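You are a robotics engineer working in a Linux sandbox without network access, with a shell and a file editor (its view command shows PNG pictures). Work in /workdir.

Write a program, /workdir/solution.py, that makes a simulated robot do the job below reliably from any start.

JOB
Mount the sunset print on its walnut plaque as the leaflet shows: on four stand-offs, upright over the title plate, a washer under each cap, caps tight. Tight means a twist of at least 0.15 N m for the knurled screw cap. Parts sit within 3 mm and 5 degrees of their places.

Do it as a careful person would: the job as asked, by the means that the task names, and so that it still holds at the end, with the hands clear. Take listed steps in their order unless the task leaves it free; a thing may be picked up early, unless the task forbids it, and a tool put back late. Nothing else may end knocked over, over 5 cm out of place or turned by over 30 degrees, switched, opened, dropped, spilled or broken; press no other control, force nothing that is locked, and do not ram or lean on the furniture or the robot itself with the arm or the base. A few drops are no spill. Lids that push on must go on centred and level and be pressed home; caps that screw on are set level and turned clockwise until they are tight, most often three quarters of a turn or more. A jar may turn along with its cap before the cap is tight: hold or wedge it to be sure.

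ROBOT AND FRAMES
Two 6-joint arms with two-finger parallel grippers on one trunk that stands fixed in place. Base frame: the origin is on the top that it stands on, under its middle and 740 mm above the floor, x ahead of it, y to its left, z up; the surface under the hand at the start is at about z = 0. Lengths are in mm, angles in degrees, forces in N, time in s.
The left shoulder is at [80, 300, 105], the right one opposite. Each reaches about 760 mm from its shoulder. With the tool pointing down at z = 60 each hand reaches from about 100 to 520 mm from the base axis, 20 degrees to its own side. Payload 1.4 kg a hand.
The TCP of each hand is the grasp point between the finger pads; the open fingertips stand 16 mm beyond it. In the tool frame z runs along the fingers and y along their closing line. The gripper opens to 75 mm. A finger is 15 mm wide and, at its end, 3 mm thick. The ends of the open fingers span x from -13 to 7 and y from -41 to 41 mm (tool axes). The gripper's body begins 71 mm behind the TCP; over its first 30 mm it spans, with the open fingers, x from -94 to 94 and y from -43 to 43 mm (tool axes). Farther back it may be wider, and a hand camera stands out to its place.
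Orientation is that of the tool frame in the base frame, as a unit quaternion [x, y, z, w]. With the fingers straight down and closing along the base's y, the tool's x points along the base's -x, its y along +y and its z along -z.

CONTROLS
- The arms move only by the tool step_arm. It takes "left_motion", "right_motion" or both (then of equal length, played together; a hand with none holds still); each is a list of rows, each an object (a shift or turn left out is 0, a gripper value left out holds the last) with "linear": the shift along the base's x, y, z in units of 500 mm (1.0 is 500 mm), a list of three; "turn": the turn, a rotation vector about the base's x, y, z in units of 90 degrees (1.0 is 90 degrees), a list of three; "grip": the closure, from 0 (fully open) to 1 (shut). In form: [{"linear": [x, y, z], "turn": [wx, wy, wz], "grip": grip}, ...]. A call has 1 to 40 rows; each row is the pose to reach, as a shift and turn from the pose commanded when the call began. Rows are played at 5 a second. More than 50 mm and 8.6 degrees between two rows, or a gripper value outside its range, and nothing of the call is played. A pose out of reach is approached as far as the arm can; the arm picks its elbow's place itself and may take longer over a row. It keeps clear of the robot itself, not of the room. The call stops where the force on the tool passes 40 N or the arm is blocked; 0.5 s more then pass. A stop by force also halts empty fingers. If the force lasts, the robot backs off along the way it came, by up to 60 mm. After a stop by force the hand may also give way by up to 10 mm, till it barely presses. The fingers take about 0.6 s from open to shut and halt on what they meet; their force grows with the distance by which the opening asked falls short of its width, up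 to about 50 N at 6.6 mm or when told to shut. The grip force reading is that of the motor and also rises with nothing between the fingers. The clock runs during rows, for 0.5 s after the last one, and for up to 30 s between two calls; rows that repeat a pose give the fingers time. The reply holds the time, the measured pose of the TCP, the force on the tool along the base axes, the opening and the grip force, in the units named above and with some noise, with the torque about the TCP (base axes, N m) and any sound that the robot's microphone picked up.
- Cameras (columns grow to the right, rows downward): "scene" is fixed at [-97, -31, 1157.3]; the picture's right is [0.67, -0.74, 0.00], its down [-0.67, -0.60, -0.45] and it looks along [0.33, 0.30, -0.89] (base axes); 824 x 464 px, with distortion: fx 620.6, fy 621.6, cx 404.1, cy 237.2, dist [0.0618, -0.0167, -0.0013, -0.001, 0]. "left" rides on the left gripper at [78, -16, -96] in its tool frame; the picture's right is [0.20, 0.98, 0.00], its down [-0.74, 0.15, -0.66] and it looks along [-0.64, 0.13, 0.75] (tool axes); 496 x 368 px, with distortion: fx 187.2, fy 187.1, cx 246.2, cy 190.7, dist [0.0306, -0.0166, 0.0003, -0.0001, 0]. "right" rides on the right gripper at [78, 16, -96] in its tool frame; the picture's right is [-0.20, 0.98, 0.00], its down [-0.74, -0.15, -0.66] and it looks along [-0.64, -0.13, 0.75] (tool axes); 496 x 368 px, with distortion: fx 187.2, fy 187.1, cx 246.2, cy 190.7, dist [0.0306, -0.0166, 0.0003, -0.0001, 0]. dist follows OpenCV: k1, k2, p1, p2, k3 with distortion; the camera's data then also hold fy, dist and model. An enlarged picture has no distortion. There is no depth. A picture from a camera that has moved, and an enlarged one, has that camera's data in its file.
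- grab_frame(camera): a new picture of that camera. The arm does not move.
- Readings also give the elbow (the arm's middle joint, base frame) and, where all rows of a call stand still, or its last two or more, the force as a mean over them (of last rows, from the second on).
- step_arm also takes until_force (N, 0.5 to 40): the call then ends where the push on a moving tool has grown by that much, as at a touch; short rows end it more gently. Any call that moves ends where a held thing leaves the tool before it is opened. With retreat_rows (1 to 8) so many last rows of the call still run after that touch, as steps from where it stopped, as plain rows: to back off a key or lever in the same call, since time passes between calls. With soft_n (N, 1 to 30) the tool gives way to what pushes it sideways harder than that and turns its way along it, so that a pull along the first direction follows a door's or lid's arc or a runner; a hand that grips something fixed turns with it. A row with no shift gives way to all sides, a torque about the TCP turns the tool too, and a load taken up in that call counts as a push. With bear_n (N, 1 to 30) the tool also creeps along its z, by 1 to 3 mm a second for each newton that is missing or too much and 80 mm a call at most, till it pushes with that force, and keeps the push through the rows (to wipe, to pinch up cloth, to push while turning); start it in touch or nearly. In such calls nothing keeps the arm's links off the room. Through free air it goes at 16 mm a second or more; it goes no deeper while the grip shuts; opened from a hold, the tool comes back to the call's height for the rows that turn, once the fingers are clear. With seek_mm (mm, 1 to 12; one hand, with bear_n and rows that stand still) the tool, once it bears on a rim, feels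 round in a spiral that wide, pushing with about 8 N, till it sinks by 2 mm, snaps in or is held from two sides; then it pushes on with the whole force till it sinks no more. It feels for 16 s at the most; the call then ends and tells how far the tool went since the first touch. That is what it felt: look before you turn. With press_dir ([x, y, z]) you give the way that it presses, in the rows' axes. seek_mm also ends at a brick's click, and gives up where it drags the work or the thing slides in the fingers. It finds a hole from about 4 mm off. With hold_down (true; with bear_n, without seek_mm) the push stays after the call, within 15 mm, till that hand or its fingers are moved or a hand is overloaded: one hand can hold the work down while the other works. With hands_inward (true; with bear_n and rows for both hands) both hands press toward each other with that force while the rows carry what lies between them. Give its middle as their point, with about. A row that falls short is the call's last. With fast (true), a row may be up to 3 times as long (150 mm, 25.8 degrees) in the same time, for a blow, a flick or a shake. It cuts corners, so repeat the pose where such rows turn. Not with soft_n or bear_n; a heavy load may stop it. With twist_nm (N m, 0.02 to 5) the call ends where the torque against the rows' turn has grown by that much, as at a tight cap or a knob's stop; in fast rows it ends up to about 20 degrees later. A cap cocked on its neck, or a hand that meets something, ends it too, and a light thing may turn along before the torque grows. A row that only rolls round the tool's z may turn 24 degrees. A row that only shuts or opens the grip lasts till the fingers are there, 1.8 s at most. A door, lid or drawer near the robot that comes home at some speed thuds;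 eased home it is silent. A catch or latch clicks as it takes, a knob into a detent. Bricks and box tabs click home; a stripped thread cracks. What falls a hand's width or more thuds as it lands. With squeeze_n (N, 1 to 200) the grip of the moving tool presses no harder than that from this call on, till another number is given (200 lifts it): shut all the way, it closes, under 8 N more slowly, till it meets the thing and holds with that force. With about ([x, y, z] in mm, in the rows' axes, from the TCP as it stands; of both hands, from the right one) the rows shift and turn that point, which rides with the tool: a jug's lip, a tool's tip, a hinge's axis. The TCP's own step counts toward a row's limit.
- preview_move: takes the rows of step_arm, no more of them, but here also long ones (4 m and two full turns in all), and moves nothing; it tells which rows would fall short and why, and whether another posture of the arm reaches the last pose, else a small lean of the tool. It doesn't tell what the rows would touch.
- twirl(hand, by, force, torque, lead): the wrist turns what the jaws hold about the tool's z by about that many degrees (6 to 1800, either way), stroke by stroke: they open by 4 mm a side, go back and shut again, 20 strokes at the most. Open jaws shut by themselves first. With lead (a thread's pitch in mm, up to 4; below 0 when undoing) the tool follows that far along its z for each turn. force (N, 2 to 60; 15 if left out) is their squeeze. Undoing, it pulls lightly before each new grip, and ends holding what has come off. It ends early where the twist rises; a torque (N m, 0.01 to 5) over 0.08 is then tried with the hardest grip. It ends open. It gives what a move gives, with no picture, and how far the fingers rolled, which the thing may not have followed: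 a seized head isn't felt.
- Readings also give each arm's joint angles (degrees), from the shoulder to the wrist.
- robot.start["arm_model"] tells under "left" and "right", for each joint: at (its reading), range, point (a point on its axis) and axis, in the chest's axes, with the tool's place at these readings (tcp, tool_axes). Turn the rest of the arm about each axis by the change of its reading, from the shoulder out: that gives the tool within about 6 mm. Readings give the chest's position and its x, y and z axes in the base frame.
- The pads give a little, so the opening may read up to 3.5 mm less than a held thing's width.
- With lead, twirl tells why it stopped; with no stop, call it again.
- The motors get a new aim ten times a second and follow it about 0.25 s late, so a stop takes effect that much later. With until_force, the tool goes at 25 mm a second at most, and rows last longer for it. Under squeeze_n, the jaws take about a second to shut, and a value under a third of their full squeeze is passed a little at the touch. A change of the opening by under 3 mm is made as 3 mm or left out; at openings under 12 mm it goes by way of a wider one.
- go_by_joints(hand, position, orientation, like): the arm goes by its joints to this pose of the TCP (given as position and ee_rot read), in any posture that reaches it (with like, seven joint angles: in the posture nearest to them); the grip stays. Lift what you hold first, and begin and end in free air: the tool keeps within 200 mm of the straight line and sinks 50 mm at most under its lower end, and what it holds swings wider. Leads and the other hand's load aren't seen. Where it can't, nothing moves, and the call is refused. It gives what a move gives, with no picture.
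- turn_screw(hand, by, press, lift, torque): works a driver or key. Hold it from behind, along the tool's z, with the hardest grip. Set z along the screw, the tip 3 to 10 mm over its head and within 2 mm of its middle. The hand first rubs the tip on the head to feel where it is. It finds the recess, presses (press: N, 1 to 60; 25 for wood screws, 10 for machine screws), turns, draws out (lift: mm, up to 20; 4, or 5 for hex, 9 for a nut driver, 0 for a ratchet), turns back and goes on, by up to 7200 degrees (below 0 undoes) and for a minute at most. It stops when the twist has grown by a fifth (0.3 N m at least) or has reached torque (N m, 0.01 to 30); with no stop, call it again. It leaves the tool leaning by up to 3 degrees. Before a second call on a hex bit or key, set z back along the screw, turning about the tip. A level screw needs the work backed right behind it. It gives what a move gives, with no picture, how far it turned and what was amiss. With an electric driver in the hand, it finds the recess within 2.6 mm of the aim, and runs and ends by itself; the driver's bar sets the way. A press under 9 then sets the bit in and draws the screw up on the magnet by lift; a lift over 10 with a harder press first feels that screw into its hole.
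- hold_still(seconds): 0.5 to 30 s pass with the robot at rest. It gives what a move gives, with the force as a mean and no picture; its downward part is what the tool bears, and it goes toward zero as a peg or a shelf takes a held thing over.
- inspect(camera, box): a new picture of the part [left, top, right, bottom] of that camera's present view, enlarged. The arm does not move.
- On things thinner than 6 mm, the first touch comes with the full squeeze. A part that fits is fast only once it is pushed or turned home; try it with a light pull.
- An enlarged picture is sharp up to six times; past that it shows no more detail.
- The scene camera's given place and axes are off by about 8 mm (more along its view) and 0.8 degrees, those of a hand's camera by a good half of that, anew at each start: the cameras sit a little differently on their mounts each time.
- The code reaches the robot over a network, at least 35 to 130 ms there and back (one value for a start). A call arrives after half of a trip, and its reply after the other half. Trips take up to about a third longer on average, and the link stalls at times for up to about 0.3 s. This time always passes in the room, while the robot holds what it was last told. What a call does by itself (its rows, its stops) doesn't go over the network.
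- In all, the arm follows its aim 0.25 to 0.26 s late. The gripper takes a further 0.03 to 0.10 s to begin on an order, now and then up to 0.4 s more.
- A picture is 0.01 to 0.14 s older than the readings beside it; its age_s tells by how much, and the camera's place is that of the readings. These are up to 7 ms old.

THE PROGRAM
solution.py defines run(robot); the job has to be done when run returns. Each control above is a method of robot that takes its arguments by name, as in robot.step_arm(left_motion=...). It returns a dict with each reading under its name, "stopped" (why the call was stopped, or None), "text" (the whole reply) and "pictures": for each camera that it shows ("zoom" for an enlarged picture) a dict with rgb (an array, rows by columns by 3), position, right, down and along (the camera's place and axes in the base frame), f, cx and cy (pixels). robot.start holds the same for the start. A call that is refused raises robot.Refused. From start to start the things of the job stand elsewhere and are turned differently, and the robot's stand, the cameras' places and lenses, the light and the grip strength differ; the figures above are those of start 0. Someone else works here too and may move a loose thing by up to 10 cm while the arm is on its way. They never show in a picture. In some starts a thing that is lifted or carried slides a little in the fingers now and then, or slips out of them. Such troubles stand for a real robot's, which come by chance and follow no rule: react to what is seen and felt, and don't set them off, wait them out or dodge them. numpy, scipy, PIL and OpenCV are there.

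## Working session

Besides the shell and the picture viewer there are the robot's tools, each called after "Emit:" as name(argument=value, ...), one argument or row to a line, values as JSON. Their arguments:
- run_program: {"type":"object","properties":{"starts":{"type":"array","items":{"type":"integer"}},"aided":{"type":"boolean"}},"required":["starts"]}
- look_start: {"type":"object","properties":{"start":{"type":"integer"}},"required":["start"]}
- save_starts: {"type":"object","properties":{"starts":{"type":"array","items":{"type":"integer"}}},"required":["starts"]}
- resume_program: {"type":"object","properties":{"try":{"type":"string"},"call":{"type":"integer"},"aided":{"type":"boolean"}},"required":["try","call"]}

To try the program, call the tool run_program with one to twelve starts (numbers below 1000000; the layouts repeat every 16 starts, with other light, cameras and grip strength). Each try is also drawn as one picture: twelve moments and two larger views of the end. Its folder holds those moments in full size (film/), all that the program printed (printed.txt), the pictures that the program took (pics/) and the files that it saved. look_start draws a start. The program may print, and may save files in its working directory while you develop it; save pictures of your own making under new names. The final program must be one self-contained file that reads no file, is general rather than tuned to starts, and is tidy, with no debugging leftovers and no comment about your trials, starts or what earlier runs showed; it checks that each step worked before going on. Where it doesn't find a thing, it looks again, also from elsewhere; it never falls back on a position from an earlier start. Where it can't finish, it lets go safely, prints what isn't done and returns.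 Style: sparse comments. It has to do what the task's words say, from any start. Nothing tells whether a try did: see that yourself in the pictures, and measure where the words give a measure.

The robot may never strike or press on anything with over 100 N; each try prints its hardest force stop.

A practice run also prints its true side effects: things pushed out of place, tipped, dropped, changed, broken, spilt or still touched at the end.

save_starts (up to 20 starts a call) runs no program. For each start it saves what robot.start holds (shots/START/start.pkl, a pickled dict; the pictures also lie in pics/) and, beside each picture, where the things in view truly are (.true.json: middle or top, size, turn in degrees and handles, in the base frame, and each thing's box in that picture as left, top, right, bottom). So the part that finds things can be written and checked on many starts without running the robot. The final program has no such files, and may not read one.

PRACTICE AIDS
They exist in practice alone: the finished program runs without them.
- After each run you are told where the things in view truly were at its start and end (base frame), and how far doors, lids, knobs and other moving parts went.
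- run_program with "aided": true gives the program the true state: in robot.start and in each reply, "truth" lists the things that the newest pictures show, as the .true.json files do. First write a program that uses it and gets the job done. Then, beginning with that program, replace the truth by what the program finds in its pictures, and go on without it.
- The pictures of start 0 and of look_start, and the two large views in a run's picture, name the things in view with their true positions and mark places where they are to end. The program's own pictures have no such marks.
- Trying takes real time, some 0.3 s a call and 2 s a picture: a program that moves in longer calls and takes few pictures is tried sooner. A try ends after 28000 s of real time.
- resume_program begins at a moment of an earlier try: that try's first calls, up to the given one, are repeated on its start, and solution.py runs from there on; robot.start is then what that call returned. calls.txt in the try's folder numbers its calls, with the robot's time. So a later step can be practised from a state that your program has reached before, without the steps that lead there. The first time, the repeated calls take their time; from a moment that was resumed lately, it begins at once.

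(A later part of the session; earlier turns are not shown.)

```bash
cd /workdir && ls && wc -l src/*.py
```

```text
__pycache__
a1.txt
a2.txt
aims.py
bias.pkl
build.sh
col0.py
collect.py
dev.py
e.py
ed.py
err0.py
exam.pkl
exp
fg0.py
fg1.py
fg2.py
fg3.py
held.pkl
kin_check.py
lagfit.py
last.sh
lay.py
lint.py
o1.txt
o2.txt
p1.py
p2.py
pc.py
pics
pl0.py
pl1.py
plot.py
replay.py
res.sh
runs
selffit.py
sheet.py
shots
show.py
smoke.py
solution.py
src
src_020
src_022
src_023
src_024
src_025
src_026
src_027
src_029
src_030
start0
t.py
t1.py
t10.py
t11.py
t12.py
t13.py
t14.py
t15.py
t16.py
t17.py
t18.py
t19.py
t2.py
t20.py
t21.py
t22.py
t23.py
t24.py
t25.py
t26.py
t27.py
t28.py
t29.py
t3.py
t4.py
t5.py
t6.py
t7.py
t8.py
t9.py
tile.py
unused.py
v
world.py
   316 src/arm.py
    58 src/belief.py
    89 src/cam.py
   126 src/caps.py
   134 src/edge.py
   149 src/find.py
   359 src/hands.py
    75 src/job.py
   133 src/kin.py
   164 src/parts.py
   187 src/room.py
   314 src/scene.py
   528 src/sheet.py
   169 src/things.py
  2801 total
```

```bash
cd /workdir && cat src/scene.py src/job.py
```

```text
class Overhead:
    """The fixed camera."""

    def __init__(self, robot, belief, arms):
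        self.robot, self.belief, self.arms = robot, belief, arms
        self.at = belief.add(np.zeros(6), np.r_[[9.] * 3, [.8] * 3])
        self.given = View(robot.start['pictures']['scene'])

    def camera(self, view=None, x=None):
        return moved(self.given.T, (self.belief.x if x is None else x)[self.at])

    def shake(self, view):
        return np.r_[[.1] * 3, [.005] * 3]

    def place(self, view):
        view.T = self.camera()

    def picture(self, name, **args):
        pic, = getattr(self.robot, name)(camera='scene', **args)['pictures'].values()
        view = View(pic, self.given.gain)
        view.source = self
        self.place(view)
        return view.covered([hull for arm in self.arms for hull in arm_hulls(arm, arm.q, arm.width)])

    def look(self):
        return self.picture('grab_frame')

    def zoom(self, point, span):
        return self.picture('inspect', box=self.given.box(app(inv(self.camera()), point), span))


class Part:
    """A small part as last seen: its middle, and how often and how well it has shown as each kind."""

    def __init__(self, middle):
        self.middle, self.axis, self.votes, self.weight = middle, UP, {}, 0.
        self.examined = False

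    @property
    def kind(self):
        return max(self.votes, key=self.votes.get)

    def post(self):
        leans = abs(self.axis[2]) < .97
        return *self.middle[:2], 11. + 3 * leans, self.middle[2] + max(self.kind.height / 2, 11 * leans)


class Scene:
    """Both arms, and what they have seen."""

    def __init__(self, robot):
        self.robot, self.belief, self.room = robot, Belief(), Room()
        self.left, self.right = self.arms = [Arm(robot, side, self.belief) for side in ('left', 'right')]
        self.overhead = Overhead(robot, self.belief, self.arms)
        self.plaque = Thing(self.belief, self.plaque_model, self.plaque_pattern, 0., PLAQUE[2])
        self.board = Thing(self.belief, board_model, board_pattern, 0., BOARD[2])
        self.print = Thing(self.belief, print_model, print_pattern, PRINT[2], PRINT[2])
        self.things = [self.plaque, self.board, self.print]
        self.stack, self.mounted, self.rest, self.stray = [PLAQUE[2]] * 4, False, None, None
        self.parts, self.views, self.parked = [], {arm: [arm.wide] for arm in self.arms}, set()
        self.searches = 0
        self.chart()

    def plaque_model(self, eye, view):
        return plaque_model(eye, view, self.stack, self.mounted)

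    def plaque_pattern(self, P):
        return plaque_pattern(P, self.mounted)

    def other(self, arm):
        return self.right if arm is self.left else self.left

    def holder(self):
        return next((arm for arm in self.arms if arm.hold), None)

    def stud(self, k):
        return app(self.plaque.pose(), STUDS[k])

    def pins(self):
        return app(self.board.pose(), [(x, y, 0.) for x in (-78, -26, 26, 78) for y in (-58, 58)])

    def stacks(self):
        """The posts that the parts on the studs make."""
        return [(*self.stud(k)[:2], 11., z) for k, z in enumerate(self.stack) if z > PLAQUE[2]]

    def furnish(self, arm=None, spare=None, idle=True):
        """Tells the room what stands in it, but for what stands at the spare place."""
        blocks, posts = [], [(*a.chain.base[:2], 50., 450.) for a in self.arms if a is not arm]
        if self.plaque.known:
            blocks.append((self.plaque.pose(), PLAQUE, -1.))
            posts += [(*self.stud(k)[:2], 3., STUDS[k, 2]) for k in range(4)] + self.stacks()
        if self.mounted:
            blocks.append((self.plaque.pose() @ pose(p=SEAT), PRINT - UP, -1.))
        if self.board.known:
            blocks.append((self.board.pose(), BOARD, -1.))
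            posts += [(*p[:2], 3., 21.) for p in self.pins()]
        if self.rest is not None:
            blocks.append((self.rest, REST + (3., 3., 0.), -1.))
        if self.print.known and self.print in self.things:
            blocks.append((self.print.pose(), PRINT, -1.))
        if self.stray is not None:
            level = pose(rz(heading(self.stray[:3, 0])), (*self.stray[:2, 3], 0.))
            blocks.append((level, vec(*PRINT[:2], app(self.stray, SHEET)[:, 2].max()), -1.))
        posts += [part.post() for part in self.parts]
        other = self.other(arm)
        self.room.balls = arm_balls(other, other.q, other.hold) if arm and idle else []
        self.room.blocks = blocks
        self.room.posts = [p for p in posts if spare is None or math.dist(p[:2], spare[:2]) > 5]

    def hand_room(self, arm, berth=0.):
        """Furnishes the room for a hand that may touch the print, and keeps this berth from the stand-offs."""
        self.furnish(arm, idle=False)
        self.room.blocks = [block for block in self.room.blocks if block[1][0] != PRINT[0]]
        self.room.posts += [(x, y, r + berth, z + berth / 2) for x, y, r, z in self.stacks()]

    def chart(self):
        self.furnish()
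        self.room.chart([view for views in self.views.values() for view in views])

    def support(self, p):
        """The height of what lies under this point."""
        self.furnish()
        return max([size[2] for T, size, _ in self.room.blocks if within(app(inv(T), p), size)], default=0.)

    def strain(self, arm, tools, width, least=1.):
        """A cost for coming near to joint limits and things in these poses; infinite if they can't be taken."""
        path = []
        for T in tools:
            path.append(arm.solve(T))
            if arm.chain.room(path[-1]) < 3:
                return np.inf
        room, clear = min(map(arm.chain.room, path)), self.room.clearance(arm, path, width).min()
        return np.inf if clear < least else (max(0., 9 - room) / 5) ** 2 + (max(0., 7 - clear) / 4) ** 2

    def travel(self, arm, goal, width=None):
        width = arm.width if width is None else width
        self.furnish(arm)
        path = None if goal is None else self.room.route(arm, arm.q, goal, max(width, arm.width))
        if path is None:
            raise Setback('no clear path')
        self.parked.discard(arm)
        arm.follow(path, **({} if arm.hold else {'grip': width}))
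        if np.abs(arm.q - goal).max() > 4:
            print('  astray', arm.q - goal)  #D
            arm.settle()
            arm.follow([goal])

    def park(self, arm):
        """Folds the arm away to its own side."""
        away = -arm.chain.sign
        for bearing in (75., 50., 25., 0.) * (arm not in self.parked):
            goal = vec(bearing * away, -10., 98., 80., 0., 60. * away)
            self.furnish(arm)
            if self.room.clearance(arm, [goal], arm.width, arm.hold)[0] > 20 * (bearing > 0):
                self.travel(arm, goal)
                self.parked.add(arm)
                break

    def survey(self, arm, bearings=(5, -25, -55, 0, 32, 60), reach=330):
        """Sweeps the hand's camera over the table, from the middle outward as far as the wall allows."""
        away, views = -arm.chain.sign, []
        for bearing in bearings:
            if bearing:
                bearing *= away
                goal = leaning(arm, pose(down(bearing - 90 * away, -25), rz(bearing) @ vec(reach, 0, 40) + arm.chain.base))
                self.furnish(arm)
                width = arm.width if arm.hold else 0.
                if goal is None or self.room.clearance(arm, [goal], width, arm.hold)[0] < 12:
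                    continue
                self.travel(arm, goal, width)
                views.append(arm.look())
            if bearing * away >= 0 and len(views) > 1:
                self.take_in(arm, views)
        self.take_in(arm, views)
        self.list_parts(views)
        self.chart()
        return views

    def search(self, arms=None):
        """Surveys the table again, each time from other places."""
        self.searches += 1
        print('search', self.searches)  #D
        aside, reach = ((0, 330), (12, 270), (-12, 390))[self.searches % 3]
        for arm in self.arms:
            self.lift(arm)
        views = []
        for arm in arms or self.arms:
            self.park(self.other(arm))
            views += self.survey(arm, [bearing + aside for bearing in (5, -25, -55, 32, 60)], reach)
        return views

    def vantage(self, arms, points, distance):
        """A new place from which a hand's camera looks down on these points, best from this far: cost, arm and joint angles."""
        best = np.inf, None, None
        for arm in arms:
            other, view, eye = self.other(arm), arm.wide.bare(), (arm.tool() @ arm.lens())[:3, 3]
            hulls = arm_hulls(other, other.q, other.width) if other.hold else []
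            self.furnish(arm, idle=other.hold)
            for far, above, lean in itertools.product((1., .8, 1.3, 1.7, 2.2), (19., 30.), range(-80, 41, 15)):
                spot = app(arm.lens(), far * distance * rx(above) @ UP)
                own = 4 * abs(math.log(far)) + ((lean + 41 - above) / 32) ** 2 + above / 30 + .7 * (arm in self.parked)
                for yaw in range(0, 360, 20) if own < best[0] else ():
                    T = pose(down(yaw, lean), points.mean(0)) @ pose(p=-spot)
                    q, view.T = arm.solve(T), T @ arm.lens()
                    if arm.chain.room(q) > 6:
                        cost = own + np.abs(q - arm.q).max() / 150 + 3 * math.exp(-(math.dist(view.T[:3, 3], eye) / 70) ** 2)
                        if cost < best[0] and self.room.clearance(arm, [q], arm.width)[0] > 15:
                            shown = view.covered(hulls + [app(T, hull) for hull in hand_hulls(arm.width)]).clear(view.project(points))
                            best = min(best, (cost + 6 * (1 - shown.mean()), arm, q), key=lambda b: b[0])
        return best

    def regard(self, arms, points, distance):
        """Takes a hand to such a place, and gives its arm."""
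        _, arm, goal = self.vantage(arms, points, distance)
        if arm is None:
            raise Blind('there is no place to look from')
        print('  regard', arm.side, f'{_:.1f}', ((arm.tool(goal) @ arm.lens())[:3, 3] - points.mean(0)).round())  #D
        if not self.other(arm).hold:
            self.park(self.other(arm))
        self.travel(arm, goal)
        return arm

    def find_plaque(self, arm):
        if not self.plaque.find([self.overhead.look(), arm.wide]):
            self.search([a for a in self.arms if not isinstance(a.hold, Sheet)])

    def sight(self, arm, k):
        """Learns where the hand stands to this stud. Gives a close picture of the stud."""
        before = self.stud(k)
        self.belief.loosen(self.plaque.at, NUDGE)
        wide, close = arm.look(), arm.zoom(before - 6 * UP, 90)
        fit = self.follow(self.plaque, wide, close)
        print('    plaque', fit and (round(fit.share(), 2), int(fit.hits())), self.stud(k) - before, self.belief.x[arm.at[21:]])  #D
        if fit is None:
            arm.robot.stash('lost', wide, plaque=self.plaque.pose(), stack=list(self.stack), mounted=self.mounted)  #D
            self.find_plaque(arm)
        if fit is None or np.linalg.norm(self.stud(k) - before) > 8:
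            raise Setback('the plaque is not where it was')
        arm.place(close)
        return close

    def lift(self, arm):
        """Takes a hand that is down among the things out of them."""
        if arm not in self.parked and arm.tool()[2, 3] < 70:
            if not arm.hold and arm.width > 16:
                arm.grip(max(arm.width, OPEN), 3)
            arm.rise(35.)

    def recover(self):
        """Lifts the hands clear after a setback, and looks for a part that has left the fingers."""
        for arm in self.arms:
            lost = isinstance(arm.hold, Hold) and arm.width < arm.hold.kind.radius
            if lost:
                arm.hold = None
            self.lift(arm)
            if lost:
                self.search([arm])

    def take_in(self, arm, views):
        fresh = [view for view in views if view not in self.views[arm]]
        if len(self.views[arm]) == 1:
            arm.find_fingers(self.views[arm] + views)
        self.views[arm] += fresh
        for thing in self.things:
            if thing.known:
                for view in sorted(fresh, key=thing.shown, reverse=True):
                    self.follow(thing, view)
            elif fresh:
                thing.find(views)
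        self.chart()

    def follow(self, thing, view, close=None):
        """Learns from a picture where a thing lies, also if it has been moved. Gives the fit or None."""
        view.source.place(view)
        fit = thing.watch(view, close)
        if fit is None and thing.shown(view) > 45:
            before = thing.pose()  #D
            thing.find([view])
            print('  sought anew', thing.top, gap(thing.pose(), before))  #D
            return thing.watch(view, close, .42 if close else .55)
        return fit

    def list_parts(self, views):
        """Adds the loose parts that these pictures show."""
        for view in views:
            view.source.place(view)
            view = view.covered([np.r_[r * circle(8) + (x, y, PLAQUE[2]), r * circle(8) + (x, y, z)]
                                 for x, y, r, z in self.stacks()])
            for kind, px, score, weight, _ in discs(view):
                top = view.on_plane(px, 17.)
                middle = view.on_plane(px, self.ground(kind, top) + kind.height) - UP * kind.height / 2
                on_base = any(within(middle - arm.chain.base, vec(45., 105.)) for arm in self.arms)
                if score < .7 or on_base or middle[0] > self.room.front(middle[1]) + 10:
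                    continue
                part = next((p for p in self.parts if np.linalg.norm((p.middle - middle)[:2]) < 15), None)
                if part is None:
                    self.parts.append(part := Part(middle))
                part.votes[kind] = part.votes.get(kind, 0.) + score ** 4 * math.sqrt(weight)
                if weight * score > part.weight:
                    part.middle, part.weight = middle, weight * score
        self.parts = [part for part in self.parts if max(part.votes.values()) > .2]

    def ground(self, kind, p):
        """The height at which a part would stand here."""
        pinned = kind is WASHER and self.board.known and np.linalg.norm((self.pins() - p)[:, :2], axis=1).min() < 9
        return 17. if pinned else self.support(p)

    def resting(self, p):
        """Tells how high the middle of a part lies here, by its kind and axis: on a pin, on what is under it, or leaning."""
        upright = {kind: self.ground(kind, p) for kind in (BARREL, WASHER, CAP)}
        lowest = min(self.support(p + 5 * d) for d in circle(6))
        return lambda kind, axis: (upright[kind] if abs(axis[2]) > .95 else lowest) + kind.level(axis)


class Survey:
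    """Finds the plaque, the print, the board and the small parts."""

    def __init__(self, scene):
        self.scene, self.todo = scene, list(scene.arms)

    def step(self):
        scene = self.scene
        if self.todo:
            scene.survey(self.todo[0])
            scene.park(self.todo.pop(0))
            return False
        if not (scene.plaque.known and scene.print.known):
            scene.search()
            raise Setback('the plaque or the print is not to be seen')
        scene.rest = shifted(scene.print.pose(), -PRINT[2] * UP)
        view = scene.overhead.look()
        for thing in sorted(scene.things, key=lambda thing: -thing.known * thing.shown(view)):
            if thing.known:
                thing.watch(view)
                print('  overhead', thing.top, scene.belief.x[thing.at])  #D
        print('  parts', [(p.kind.name[0], *p.middle[:2].round().astype(int).tolist(), round(float(max(p.votes.values())), 1)) for p in scene.parts], 'wall', scene.room.wall)  #D
        return True

    def recover(self):
        self.scene.recover()

    def give_up(self):
        pass


def carry_out(stage, setbacks=10):
    """Runs a stage to its end. Gives the last setback if it cannot be finished."""
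    trouble, last = False, 'too many tries'
    for _ in range(60):
        try:
            if trouble:
                trouble = False
                stage.recover()
            stage.scene.robot.checkpoint(type(stage).__name__, STATE)  #D
            if stage.step():
                return None
        except (Setback, stage.scene.robot.Refused) as why:
            trouble, last, setbacks = True, why, setbacks - 1
            print('SETBACK', why, traceback.extract_tb(why.__traceback__)[1:][-3:] and [f.name for f in traceback.extract_tb(why.__traceback__)[1:]])  #D
            if setbacks < 0:
                break
    return last


def finish(scene, stages):
    global STATE  #D
    STATE = scene, stages  #D
    while stages and not (why := carry_out(stages[0][1])):
        stages.pop(0)
        if len(stages) < UNTIL: return  #D
    if stages:
        print(f'Not done: {", ".join(name for name, _ in stages)} ({why}).')
        with contextlib.suppress(Setback, scene.robot.Refused):
            stages[0][1].recover()
        with contextlib.suppress(Setback, scene.robot.Refused):
            stages[0][1].give_up()
    for arm in scene.arms:
        with contextlib.suppress(Setback, scene.robot.Refused):
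            scene.lift(arm)
            scene.park(arm)


def run(robot):
    scene = Scene(robot)
    washers = Hardware(scene, WASHER)
    finish(scene, [('finding the parts', Survey(scene)), ('the stand-offs', Hardware(scene, BARREL)),
                   ('the print', Mounting(scene)), ('the washers', washers), ('the caps', Caps(scene, washers))])
```

```bash
cd /workdir && cat src/hands.py
```

```text
PAD, TIPS, OPEN, LEAN = vec(-1., 0., 11.), vec((5., 0., 16.), (-5., 0., 16.), (-14.6, 0., 8.)), 40., 33.


class Hold:
    """A round part in the fingers: its middle in the tool frame, and the lean of the tool that sets it upright."""

    def __init__(self, kind, T):
        axis = T[:3, 2] * (-1 if kind is not CAP and T[2, 2] > 0 else 1)
        self.kind, self.middle, self.lean = kind, T[:3, 3], math.degrees(math.atan2(-axis[0], -axis[2]))
        self.taken, self.snags, self.depth, self.weight = self.held(), 0, 0., .35 * (kind is not WASHER)
        self.stud = None

    def held(self):
        return pose(down(0, self.lean).T, self.middle)

    def points(self):
        return app(self.held(), self.kind.hull())

    def foot(self):
        return app(self.held(), (0., 0., -self.kind.height / 2))

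    def tool(self, foot, yaw, lean=None):
        """The tool's pose that puts the part's foot here."""
        R = down(yaw, self.lean if lean is None else lean)
        return pose(R, foot - R @ self.foot())

    def outlook(self, top, yaw):
        """A pose over this stud in which the part does not hide it from the camera."""
        ahead = max(0., 18 - 20 * math.tan(math.radians(36 + self.lean)))
        return self.tool(top + rz(yaw) @ vec(ahead, 0., 20.), yaw)

    def measure(self, arm, view):
        """Finds in a picture how the part sits in the fingers. Tells whether it was made out."""
        arm.place(view)
        view = view.bare().covered(arm.hulls(), .2)
        view.T = arm.lens()
        best = first = track([view], self.kind.model, self.taken, doubt((2.5, 1., 1.), (.5, .7, .5)), (14, 14, 7, 3, 2), self.held())
        for tilt in (0., 22., -22., 45., -45.)[:0 if first.share() > .85 else 5 if self.kind is WASHER else 1]:
            fit = track([view], self.kind.model, self.held() @ pose(ry(tilt)), doubt((6., 2., 3.), (.5, 9., .5)), (40, 14, 7, 3, 2))
            best = max(best, fit, key=lambda f: f.share() + .1 * (f is first))
        if best.share() > .6:
            now = Hold(self.kind, best.T)
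            self.middle, self.lean, self.taken = now.middle, now.lean, self.taken if best is first else now.taken
        print(f'    held {first.share():.2f} {best.share():.2f}', self.middle, f'{self.lean:.1f}')  #D
        return best.share() > .6

    def aim(self, arm, top):
        """Where the foot seems to be when it is on this stud's top; the pictures tell depth less well than direction."""
        return top + self.depth * unit(top - (arm.tool() @ arm.lens())[:3, 3])


def grasps(part, ground):
    """Tool poses that would hold a part by its flanks, each with a cost."""
    flat = part.kind is WASHER
    for yaw in heading(part.axis) + np.arange(0., 360., 15.):
        ahead, across, up = part.axis @ rz(yaw)
        tilt, skew = -math.degrees(math.atan2(ahead, up)), max(0., abs(across) - .12) / .12
        for lean in ([0., 12., -12., 22., -22., LEAN, -LEAN, 42., -42.] + [tilt] * (10 < abs(tilt) < LEAN + 4)) * int(skew < 3):
            R = down(yaw, lean)
            p = part.middle + (2 * UP if flat else part.axis * (up > .5)) - R @ PAD
            lift = max(0., ground + (.2 if flat else 2.5) - (TIPS @ R.T + p)[:, 2].min())
            for extra in (0.,) if flat else (0., 3., 5.5):
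                yield (lean / 24) ** 2 + ((lift + extra) / 3.5) ** 2 + skew ** 2, pose(R, p + UP * (lift + extra))


class Hardware:
    """Brings the small parts of one kind to the studs."""
    ENTERED = 4.4

    def __init__(self, scene, kind):
        self.scene, self.kind, self.studs, self.placed = scene, kind, [0, 1, 2, 3], []
        self.trying, self.failed = [], []

    def step(self):
        """Does what comes next. Tells whether every stud has its part."""
        arm, self.trying = self.scene.holder(), []
        if arm and arm.hold.kind is not self.kind:
            self.set_down(arm)
        elif self.placed:
            self.check(self.placed[0])
            self.placed.pop(0)
        elif arm is None:
            self.pick()
        else:
            _, k, yaw = self.seating(arm, arm.hold)
            arm.hold.snags += 1
            if k is None or arm.hold.snags > 3:
                self.set_down(arm)
            else:
                self.seat(arm, k, yaw)
                self.release(arm, k)
        return self.done()

    def done(self):
        return not self.studs and not self.placed

    def release(self, arm, k):
        """Lets go of the part. It has to be checked, and after the last one so have the others."""
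        stack = self.scene.stack
        self.studs.remove(k)
        stack[k] += self.kind.height
        self.placed = [k] + [j for j in range(4) if j != k and stack[j] == stack[k] and not self.studs]
        self.let_go(arm)

    def recover(self):
        """A part that has left the fingers on its way to a stud is looked for on that stud first."""
        self.failed, self.trying, arm = self.failed + self.trying, [], self.scene.holder()
        if arm and arm.width < self.kind.radius and arm.hold.stud in self.studs:
            self.release(arm, arm.hold.stud)
        self.scene.recover()

    def again(self, arm, p, yaw):
        """A cost for going back to where something went wrong, most of all in the same way."""
        return sum(1. + 2. * (a is arm and abs(wrap(y - yaw)) < 40) for a, q, y in self.failed if math.dist(q[:2], p[:2]) < 15)

    def give_up(self):
        if arm := self.scene.holder():
            self.set_down(arm)

    def seating(self, arm, hold):
        """The cheapest way to put a part that is held like this on a stud: cost, stud and yaw."""
        scene, best = self.scene, (np.inf, None, None)
        for k in self.studs * int(-LEAN - 4 < hold.lean < 26 and self.floor(hold) < STUDS[0, 2] - 4.2):
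            top = scene.stud(k)
            scene.furnish(arm, top, idle=False)
            for yaw in range(0, 360, 15):
                tools = [hold.tool(vec(*top[:2], self.drop(hold, k)), yaw), hold.outlook(top, yaw)]
                if (q := arm.solve(tools[0])) is not None:
                    cost = .4 - .4 * math.cos(math.radians(yaw - heading(scene.plaque.pose()[:3, 3] - top)))
                    cost += (hold.lean / 24) ** 2 + abs(abs(q[5]) - 65) / 90 + self.again(arm, top, yaw) / 2
                    if cost < best[0]:
                        best = min(best, (cost + scene.strain(arm, tools, OPEN), k, yaw), key=lambda b: b[0])
        return best

    def floor(self, hold):
        """How low the part's foot may go. A fingertip that touched a corner of the loose print would make it flip."""
        tips = ((TIPS - hold.foot()) @ down(0, hold.lean).T)[:, 2].min()
        return (PLAQUE[2] if self.kind is BARREL else SEAT[2]) + 2.3 - tips

    def drop(self, hold, k):
        """The height of the part's foot at which it is let go."""
        return 46.5 if self.kind is CAP else max(self.scene.stack[k] + 4.5, self.floor(hold))

    def plan(self, parts, arms):
        """The cheapest grasp of one of these parts, counting what must follow: cost, arm, part and tool pose."""
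        scene, best, seats = self.scene, (np.inf, None, None, None), {}
        for part, arm in itertools.product(parts, arms):
            in_the_way = any(math.dist(part.middle[:2], scene.stud(k)[:2]) < 15 for k in self.studs)
            for cost, T in sorted(grasps(part, scene.support(part.middle)), key=lambda g: g[0]):
                q = arm.solve(T)
                if arm.chain.room(q) < 3:
                    continue
                cost += np.abs(q - arm.q).max() / 150 + 1.5 * self.again(arm, part.middle, facing(T)) - 6 * in_the_way
                if cost > best[0]:
                    continue
                hold = Hold(self.kind, inv(T) @ along(part.axis, part.middle))
                if (key := (arm, round(hold.lean / 3))) not in seats:
                    seats[key] = min(self.seating(arm, hold)[0], 4.5 + max(0., abs(hold.lean) - LEAN) / 8)
                if (cost := cost + seats[key]) < best[0]:
                    scene.furnish(arm, part.middle, idle=False)
                    cost += scene.strain(arm, [arm.over(T, h) for h in (0, 12, 25)], OPEN)
                    best = min(best, (cost, arm, part, T), key=lambda b: b[0])
        return best

    def above(self, arm, T):
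        """Joint angles from which to look at a grasp before making it."""
        self.scene.furnish(arm)
        goals = [q for h in (45, 35, 25) if (q := leaning(arm, arm.over(T, h))) is not None]
        return max(goals, key=lambda q: min(6., self.scene.room.clearance(arm, [q], OPEN)[0]), default=None)

    def pick(self):
        scene = self.scene
        parts = [part for part in scene.parts if part.kind is self.kind and part.votes[self.kind] > .45]
        _, arm, part, T = self.plan(parts, scene.arms)
        if part is None:
            parts = [part for part in scene.parts if not part.examined and (part.kind is WASHER) == (self.kind is WASHER)]
            _, arm, part, T = self.plan(parts, scene.arms)
        if part is None:
            scene.search()
            raise Setback(f'no {self.kind.name} can be seen and reached')
        print('pick', self.kind.name, arm.side, part.middle, f'{_:.1f} of {len(parts)}')  #D
        scene.park(scene.other(arm))
        for _ in range(3):
            self.trying = [(arm, part.middle, facing(T))]
            scene.travel(arm, self.above(arm, T), OPEN)
            if not self.examine(arm, part):
                return
            before, T = T, self.plan([part], [arm])[3]
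            if T is None:
                raise Setback('a part cannot be grasped')
            if stride(T, before) < 30:
                break
        arm.slide(arm.over(T, 22), within=2.5)
        arm.slide(T, within=1.5)
        arm.grip(0., 6, squeeze_n=45)
        print(f'  shut {arm.width:.1f}', gap(arm.tool(), T), arm.force)  #D
        if abs(arm.width + 1 - 2 * self.kind.radius) > 2.5:
            arm.grip(OPEN)
            raise Setback('the fingers missed the ' + self.kind.name)
        held = inv(arm.tool()) @ along(part.axis, part.middle)
        arm.hold = Hold(self.kind, shifted(held, (0., -held[1, 3], 0.)))
        scene.parts.remove(part)
        arm.rise(45.)

    def examine(self, arm, part):
        """Takes a close look at where and how a part lies. Tells whether it is of the right kind."""
        scene, kind = self.scene, self.kind
        wide = arm.look()
        for thing in scene.things:
            scene.follow(thing, wide)
        close, best = arm.zoom(part.middle, 75), None
        top, rest = part.middle + UP * kind.height / 2, scene.resting(part.middle)
        for px in rounds(close, top, 34)[:2] + [close.project(top)]:
            fit = examine(close, px, rest, [BARREL, CAP] if kind is BARREL else [kind])
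            best = fit if best is None or fit.worth > best.worth else best
            if best.worth > .8:
                break
        print(f'  seen {best.kind.name} {best.worth:.2f}', best.T[:3, 3] - part.middle, best.T[:3, 2])  #D
        arm.robot.stash('examine', close, T=best.T, kind=best.kind.name)  #D
        if best.worth < .6:
            if best.worth < .35 or self.again(arm, part.middle, 0.):
                scene.parts.remove(part)
            scene.list_parts([wide])
            raise Setback(f'the {kind.name} cannot be made out where it was')
        part.middle, part.axis, part.weight = best.T[:3, 3], best.T[:3, 2], 9.
        part.votes, part.examined = {best.kind: 9.}, True
        if best.kind is not CAP and part.axis[2] < 0:
            part.axis = -part.axis
        scene.list_parts([wide])
        return best.kind is kind

    def spots(self, arm):
        """Free places on the table, those handiest for the arm at the plaque first."""
        scene = self.scene
        scene.furnish()
        middle = scene.plaque.pose()[:3, 3]
        near = min(scene.arms, key=lambda a: np.linalg.norm(a.chain.base - middle))
        P = Map(16, (90, 560), (-500, 800)).xy.reshape(-1, 2)
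        free = scene.room.distance(np.pad(P, ((0, 0), (0, 2))) + (0, 0, 2, 0))
        cost = sum((np.maximum(np.abs(np.linalg.norm(P - a.chain.base[:2], axis=1) - 300) - 110, 0) / 40) ** 2 for a in (near, arm))
        cost += np.linalg.norm(P - arm.tool()[:2, 3], axis=1) / 300 + np.maximum(70 - free, 0) / 10
        return P[np.argsort(cost + 99 * (free < 30))[:60:3]]

    def set_down(self, arm):
        """Stands the held part on the table as upright as can be, to take it again in a better way."""
        scene, hold, best = self.scene, arm.hold, (np.inf, None)
        for n, spot in enumerate(self.spots(arm)):
            scene.furnish(arm, idle=False)
            for yaw, lean in itertools.product(range(0, 360, 30), {np.clip(hold.lean, -m, m) for m in (22., LEAN, 42.)}):
                R = down(yaw, lean)
                low = min((hold.points() @ R.T)[:, 2].min() - 1., (TIPS @ R.T)[:, 2].min() - 1.5)
                T = pose(R, vec(*(spot - (R @ hold.middle)[:2]), -low))
                if (cost := n / 6 + ((hold.lean - lean) / 14) ** 2) < best[0]:
                    cost += scene.strain(arm, [T, shifted(T, 30 * UP)], OPEN)
                    best = min(best, (cost, T), key=lambda b: b[0])
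        if (T := best[1]) is None:
            raise Setback('there is no room to set a part down')
        print('set down', app(T, hold.middle), hold.lean)  #D
        scene.travel(arm, self.above(arm, T))
        arm.slide(shifted(T, 12 * UP), within=2.)
        arm.slide(T, within=1.5)
        part = Part(app(arm.tool(), hold.middle))
        part.middle[2], part.votes = hold.kind.height / 2, {hold.kind: 9.}
        self.let_go(arm)
        scene.parts.append(part)

    def let_go(self, arm):
        arm.hold = None
        arm.grip(OPEN, 3)
        arm.rise(45.)

    def sight(self, arm, k):
        """Looks at the stud and the held part. Tells whether the part was made out."""
        if arm.width < self.kind.radius:
            raise Setback(f'the {self.kind.name} has left the fingers')
        seen = arm.hold.measure(arm, close := self.scene.sight(arm, k))  #D
        arm.robot.stash('sight', close, H=arm.hold.held(), kind=self.kind.name, k=k, stack=list(self.scene.stack), mounted=self.scene.mounted, plaque=self.scene.plaque.pose())  #D
        print('    miss', arm.misses(arm.hold.foot()[None], self.scene.stud(k))[0])  #D
        return seen  #D
        return arm.hold.measure(arm, self.scene.sight(arm, k))

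    def approach(self, arm, k, yaw):
        self.scene.travel(arm, arm.solve(arm.hold.outlook(self.scene.stud(k), yaw)))
        self.sight(arm, k)

    def seat(self, arm, k, yaw):
        scene, hold, lean, depths = self.scene, arm.hold, arm.hold.lean, [0.]
        print('seat', k, yaw, f'{hold.lean:.1f}')  #D
        self.trying, hold.stud = [(arm, scene.stud(k), yaw)], k
        self.approach(arm, k, yaw)
        for aside in vec((0, 0, 0), (0, 0, 0), (0, 1.3, 0), (0, -1.3, 0), (1.3, 0, 0), (-1.3, 0, 0)) @ rz(-yaw):
            if abs(hold.lean - lean) > 7:
                raise Setback(f'the {self.kind.name} has turned in the fingers')
            arm.slide(hold.tool(scene.stud(k) + 5 * UP, yaw), within=2.)
            for _ in range(3):
                arm.line_up(hold.foot()[None], hold.aim(arm, scene.stud(k)) + aside, 4.5, .45)
                self.sight(arm, k)
                if np.linalg.norm(arm.misses(hold.foot()[None], hold.aim(arm, scene.stud(k)) + aside)[0, :2]) < .6:
                    break
            if self.thread(arm, k, depths):
                if app(arm.tool(), hold.foot())[2] > self.drop(hold, k) + 2:
                    arm.slide(hold.tool(vec(*scene.stud(k)[:2], self.drop(hold, k)), yaw), 6.)
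                return
            arm.dip(hold.foot(), scene.stud(k)[2] + 7.)
        raise Setback(f'the {self.kind.name} does not go on the stud')

    def thread(self, arm, k, depths):
        """Lowers the part, and tells whether the stud has gone into it. depths: how far down it seemed in the tries before."""
        hold, lean, top = arm.hold, arm.hold.lean, STUDS[k, 2]
        enough = min(self.ENTERED + max(-1.2, min(depths)), top - self.floor(hold) - .8)
        for depth in (5.5, 8.):
            arm.dip(hold.foot(), max(hold.aim(arm, self.scene.stud(k))[2] - depth, self.floor(hold)), top + 1.5)
            felt = top - app(arm.tool(), hold.foot())[2]
            known = self.sight(arm, k)
            seen = self.scene.stud(k) - app(arm.tool(), hold.foot())
            print(f'  dip {felt:.1f}', seen, arm.aim - arm.q, arm.force)  #D
            if abs(hold.lean - lean) > 12 or self.kind is WASHER and not known:
                return False
            if (felt + seen[2]) / 2 > enough:
                return np.linalg.norm(seen[:2]) < 3
            if (felt + seen[2]) / 2 < enough - 1.8 and self.kind is WASHER:
                break
        if abs(hold.lean - lean) < 4:
            depths.append(seen[2])
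            hold.depth += .7 * (np.clip(1.2 * seen[2], -3., 3.) - hold.depth)
        return False

    def height(self, k, close, z, play):
        """How high the middle of the part on this stud is, about z; None if the picture shows no such part."""
        T = pose(p=vec(*self.scene.stud(k)[:2], z))
        fit = track([close], self.kind.model, T, doubt(play, 1.), (20, 10, 5, 2))
        self.scene.robot.stash('check', close, T=fit.T, kind=self.kind.name)  #D
        print(f'  check {fit.share():.2f} {fit.hits()} z {fit.T[2, 3]:.1f}', gap(fit.T, T))  #D
        return fit.T[2, 3] if fit.share() > .5 and np.linalg.norm(gap(fit.T, T)[:2]) < 4 else None

    def check(self, k):
        """Makes sure that the part rests on its stud, if need be from several places."""
        scene, z = self.scene, self.scene.stack[k] - self.kind.height / 2
        for arm in scene.arms:
            if math.dist(arm.tool()[:3, 3], scene.stud(k)) < 70:
                if self.height(k, arm.zoom(scene.stud(k), 75), z, (1.5, 1.5, .7)):
                    return
        for _ in range(2):
            arm = scene.regard(scene.arms, scene.stud(k)[None], 165.)
            if self.height(k, scene.sight(arm, k), z, (1., 1., .7)):
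                return
        self.missing(arm, k, z - self.kind.height / 2)

    def missing(self, arm, k, stack):
        """Searches for a part that should be on this stud; it may be leaning against it."""
        self.studs.append(k)
        self.scene.stack[k], self.placed = stack, []
        self.scene.search([arm])
        if all(math.dist(part.middle[:2], self.scene.stud(k)[:2]) > 15 for part in self.scene.parts):
            self.scene.parts.append(part := Part(self.scene.stud(k) - UP))
            part.votes = {self.kind: 1.}
        raise Setback(f'the {self.kind.name} is not on its stud')
```

```bash
cd /workdir && cat build.sh exp/full.py && ls runs/030_start113 && cat runs/030_start113/printed.txt | head -30 && ls runs/030_start113/pics | wc -l && tail -30 runs/030_start113/calls.txt
```

```text
#!/bin/bash
cd /workdir
S=""; for m in kin cam edge things belief arm find parts room scene hands sheet caps job; do [ -f src/$m.py ] && S="$S src/$m.py"; done
if [ -n "$1" ]; then cat $S exp/base.py exp/$1.py > solution.py; else cat $S | grep -v '#D$' > solution.py; fi
python3 -m py_compile solution.py && wc -l solution.py
UNTIL=0;LIMIT=170
def main(r): real_run(r)
calls.txt
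film
film.png
pics
printed.txt
solution.py
Not done: the washers, the caps (no washer can be seen and reached).
372
417 770.5 s grab_frame
418 773.1 s step_arm
419 773.3 s grab_frame
420 777.5 s step_arm
421 777.7 s grab_frame
422 780.5 s step_arm
423 780.6 s grab_frame
424 788.0 s step_arm
425 792.5 s step_arm
426 792.6 s grab_frame
427 795.1 s step_arm
428 795.2 s grab_frame
429 797.7 s step_arm
430 797.8 s grab_frame
431 802.1 s step_arm
432 802.2 s grab_frame
433 805.2 s step_arm
434 805.4 s grab_frame
435 810.8 s step_arm
436 815.3 s step_arm
437 815.4 s grab_frame
438 817.9 s step_arm
439 818.0 s grab_frame
440 820.3 s step_arm
441 820.4 s grab_frame
442 824.7 s step_arm
443 824.8 s grab_frame
444 827.7 s step_arm
445 827.9 s grab_frame
446 833.2 s step_arm
```

```bash
cd /workdir && ./build.sh full && cat exp/base.py
```

```text
2877 solution.py


import pickle,time,traceback,os,io,sys,glob
np.set_printoptions(precision=2,suppress=True,linewidth=170)
T0=time.time();LIMIT=45;CAPS=4
class Enough(Exception): pass
import builtins
DBG=[]
def print(*a,**k):
    if not DBG: DBG.append(open('dbg.txt','w'))
    builtins.print(*a,file=DBG[0],flush=True)
    if str(a[0]).startswith(('Not done','ENOUGH')): builtins.print(*a)
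class Log:
    def __init__(s,robot):
        s.r=robot; s.log=[]; s.start=robot.start; s.Refused=robot.Refused; s.tag=None; s.truth={}; s.keep=[]
        s.log.append(dict(name='start',args={},out={k:v for k,v in robot.start.items() if k!='pictures'},tag=None)); s.first=0; s.imgs={}
    def __getattr__(s,n):
        def f(**k):
            if time.time()-T0>LIMIT*60: raise Enough('real time is up')
            try: o=getattr(s.r,n)(**k)
            except s.Refused as e:
                s.log.append(dict(name=n,args=k,out=None,tag=str(e)));print('  ! refused',e);raise
            for t in o.get('truth') or []: s.truth[(t['name'],tuple(t['centre']))]=t
            s.log.append(dict(name=n,args=k,out={a:b for a,b in o.items() if a!='pictures'},tag=s.tag))
            if o['stopped'] or 'out of reach' in o['text']: print('  !',s.n(),n,o['stopped'],[l[:200] for l in o['text'].split('\n') if 'reach' in l])
            for l in o['text'].split('\n'):
                if 'sound' in l or 'heard' in l: print('  ~',s.n(),l[:150])
            return o
        return f
    def n(s): return s.first+len(s.log)-1
    def stash(s,tag,v,keep=False,**k):
        if not keep: v.source.place(v)
        d={a:b for a,b in v.__dict__.items() if a not in('source','img','rgb','open')}
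        d['jpg']=cv2.imencode('.png',v.rgb)[1];d['mask']=cv2.imencode('.png',v.open.astype(np.uint8))[1]
        s.keep.append(dict(tag=tag,view=d,lens=v.source.lens() if hasattr(v.source,'lens') else None,call=s.n(),**k))
    def save(s):
        pickle.dump(s.log,open('log.pkl','wb'));pickle.dump((s.keep,list(s.truth.values())),open('keep.pkl','wb'))
    def names(s): return {id(v):k for k,v in globals().items() if isinstance(v,(type,Kind,type(run))) and getattr(v,'__module__',None)==run.__module__ or k in('PRINT','UP')}
    def checkpoint(s,tag,state):
        names=s.names()
        class P(pickle.Pickler):
            def persistent_id(_,o):
                if o is s: return 'robot'
                if isinstance(o,np.ndarray) and o.dtype==np.uint8 and o.ndim==3:
                    if id(o) not in s.imgs:
                        s.imgs[id(o)]=(o,f'ck_img{len(s.imgs)}.png');cv2.imwrite(s.imgs[id(o)][1],o)
                    return s.imgs[id(o)][1]
                return names.get(id(o))
        S=state[0] if isinstance(state,tuple) else state
        with open(f'ck_{s.n()}_{tag}.pkl','wb') as f: P(f).dump(state)
        if tag!=s.tag: print(f'== {tag} call {s.n()} cpu {time.process_time():.0f} real {(time.time()-T0)/60:.1f}')
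        s.tag=tag
        if tag=='Caps' and state[1][0][1].placed is None and 4-len(state[1][0][1].studs)>=CAPS: raise Enough('caps')
    def restore(s,path):
        class U(pickle.Unpickler):
            def persistent_load(_,k): return s if k=='robot' else cv2.imread(os.path.dirname(path)+'/'+k) if k.endswith('.png') else globals()[k]
        s.first=int(os.path.basename(path).split('_')[1])
        return U(open(path,'rb')).load()
def _get(v):
    d=dict(v.__dict__);del d['img'];d['open']=np.packbits(v.open>0);return d
def _set(v,d):
    v.__dict__.update(d)
    if 'img' not in d: v.img=(v.rgb*v.gain).astype(np.float32);v.open=np.unpackbits(v.open)[:v.h*v.w].reshape(v.h,v.w).astype(np.float32)
def _copy(v):
    c=View.__new__(View);c.__dict__.update(v.__dict__);return c
View.__getstate__,View.__setstate__,View.__copy__=_get,_set,_copy
real_run=globals().get('run')
def run(robot):
    r=Log(robot)
    try: main(r)
    except Enough as e: print('ENOUGH',e,r.n(),f'{(time.time()-T0)/60:.0f} min')
    except Exception: print(traceback.format_exc());raise
    finally: print('END',r.n(),f'{(time.time()-T0)/60:.1f} min cpu {time.process_time():.0f}');r.save()
def show(tag,o): print('>>',tag,'|',' / '.join(l for l in o['text'].split('\n') if not l.startswith(('right_','chest','left_elbow','left_joint','left_ee','left_pos')))[:500])
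```

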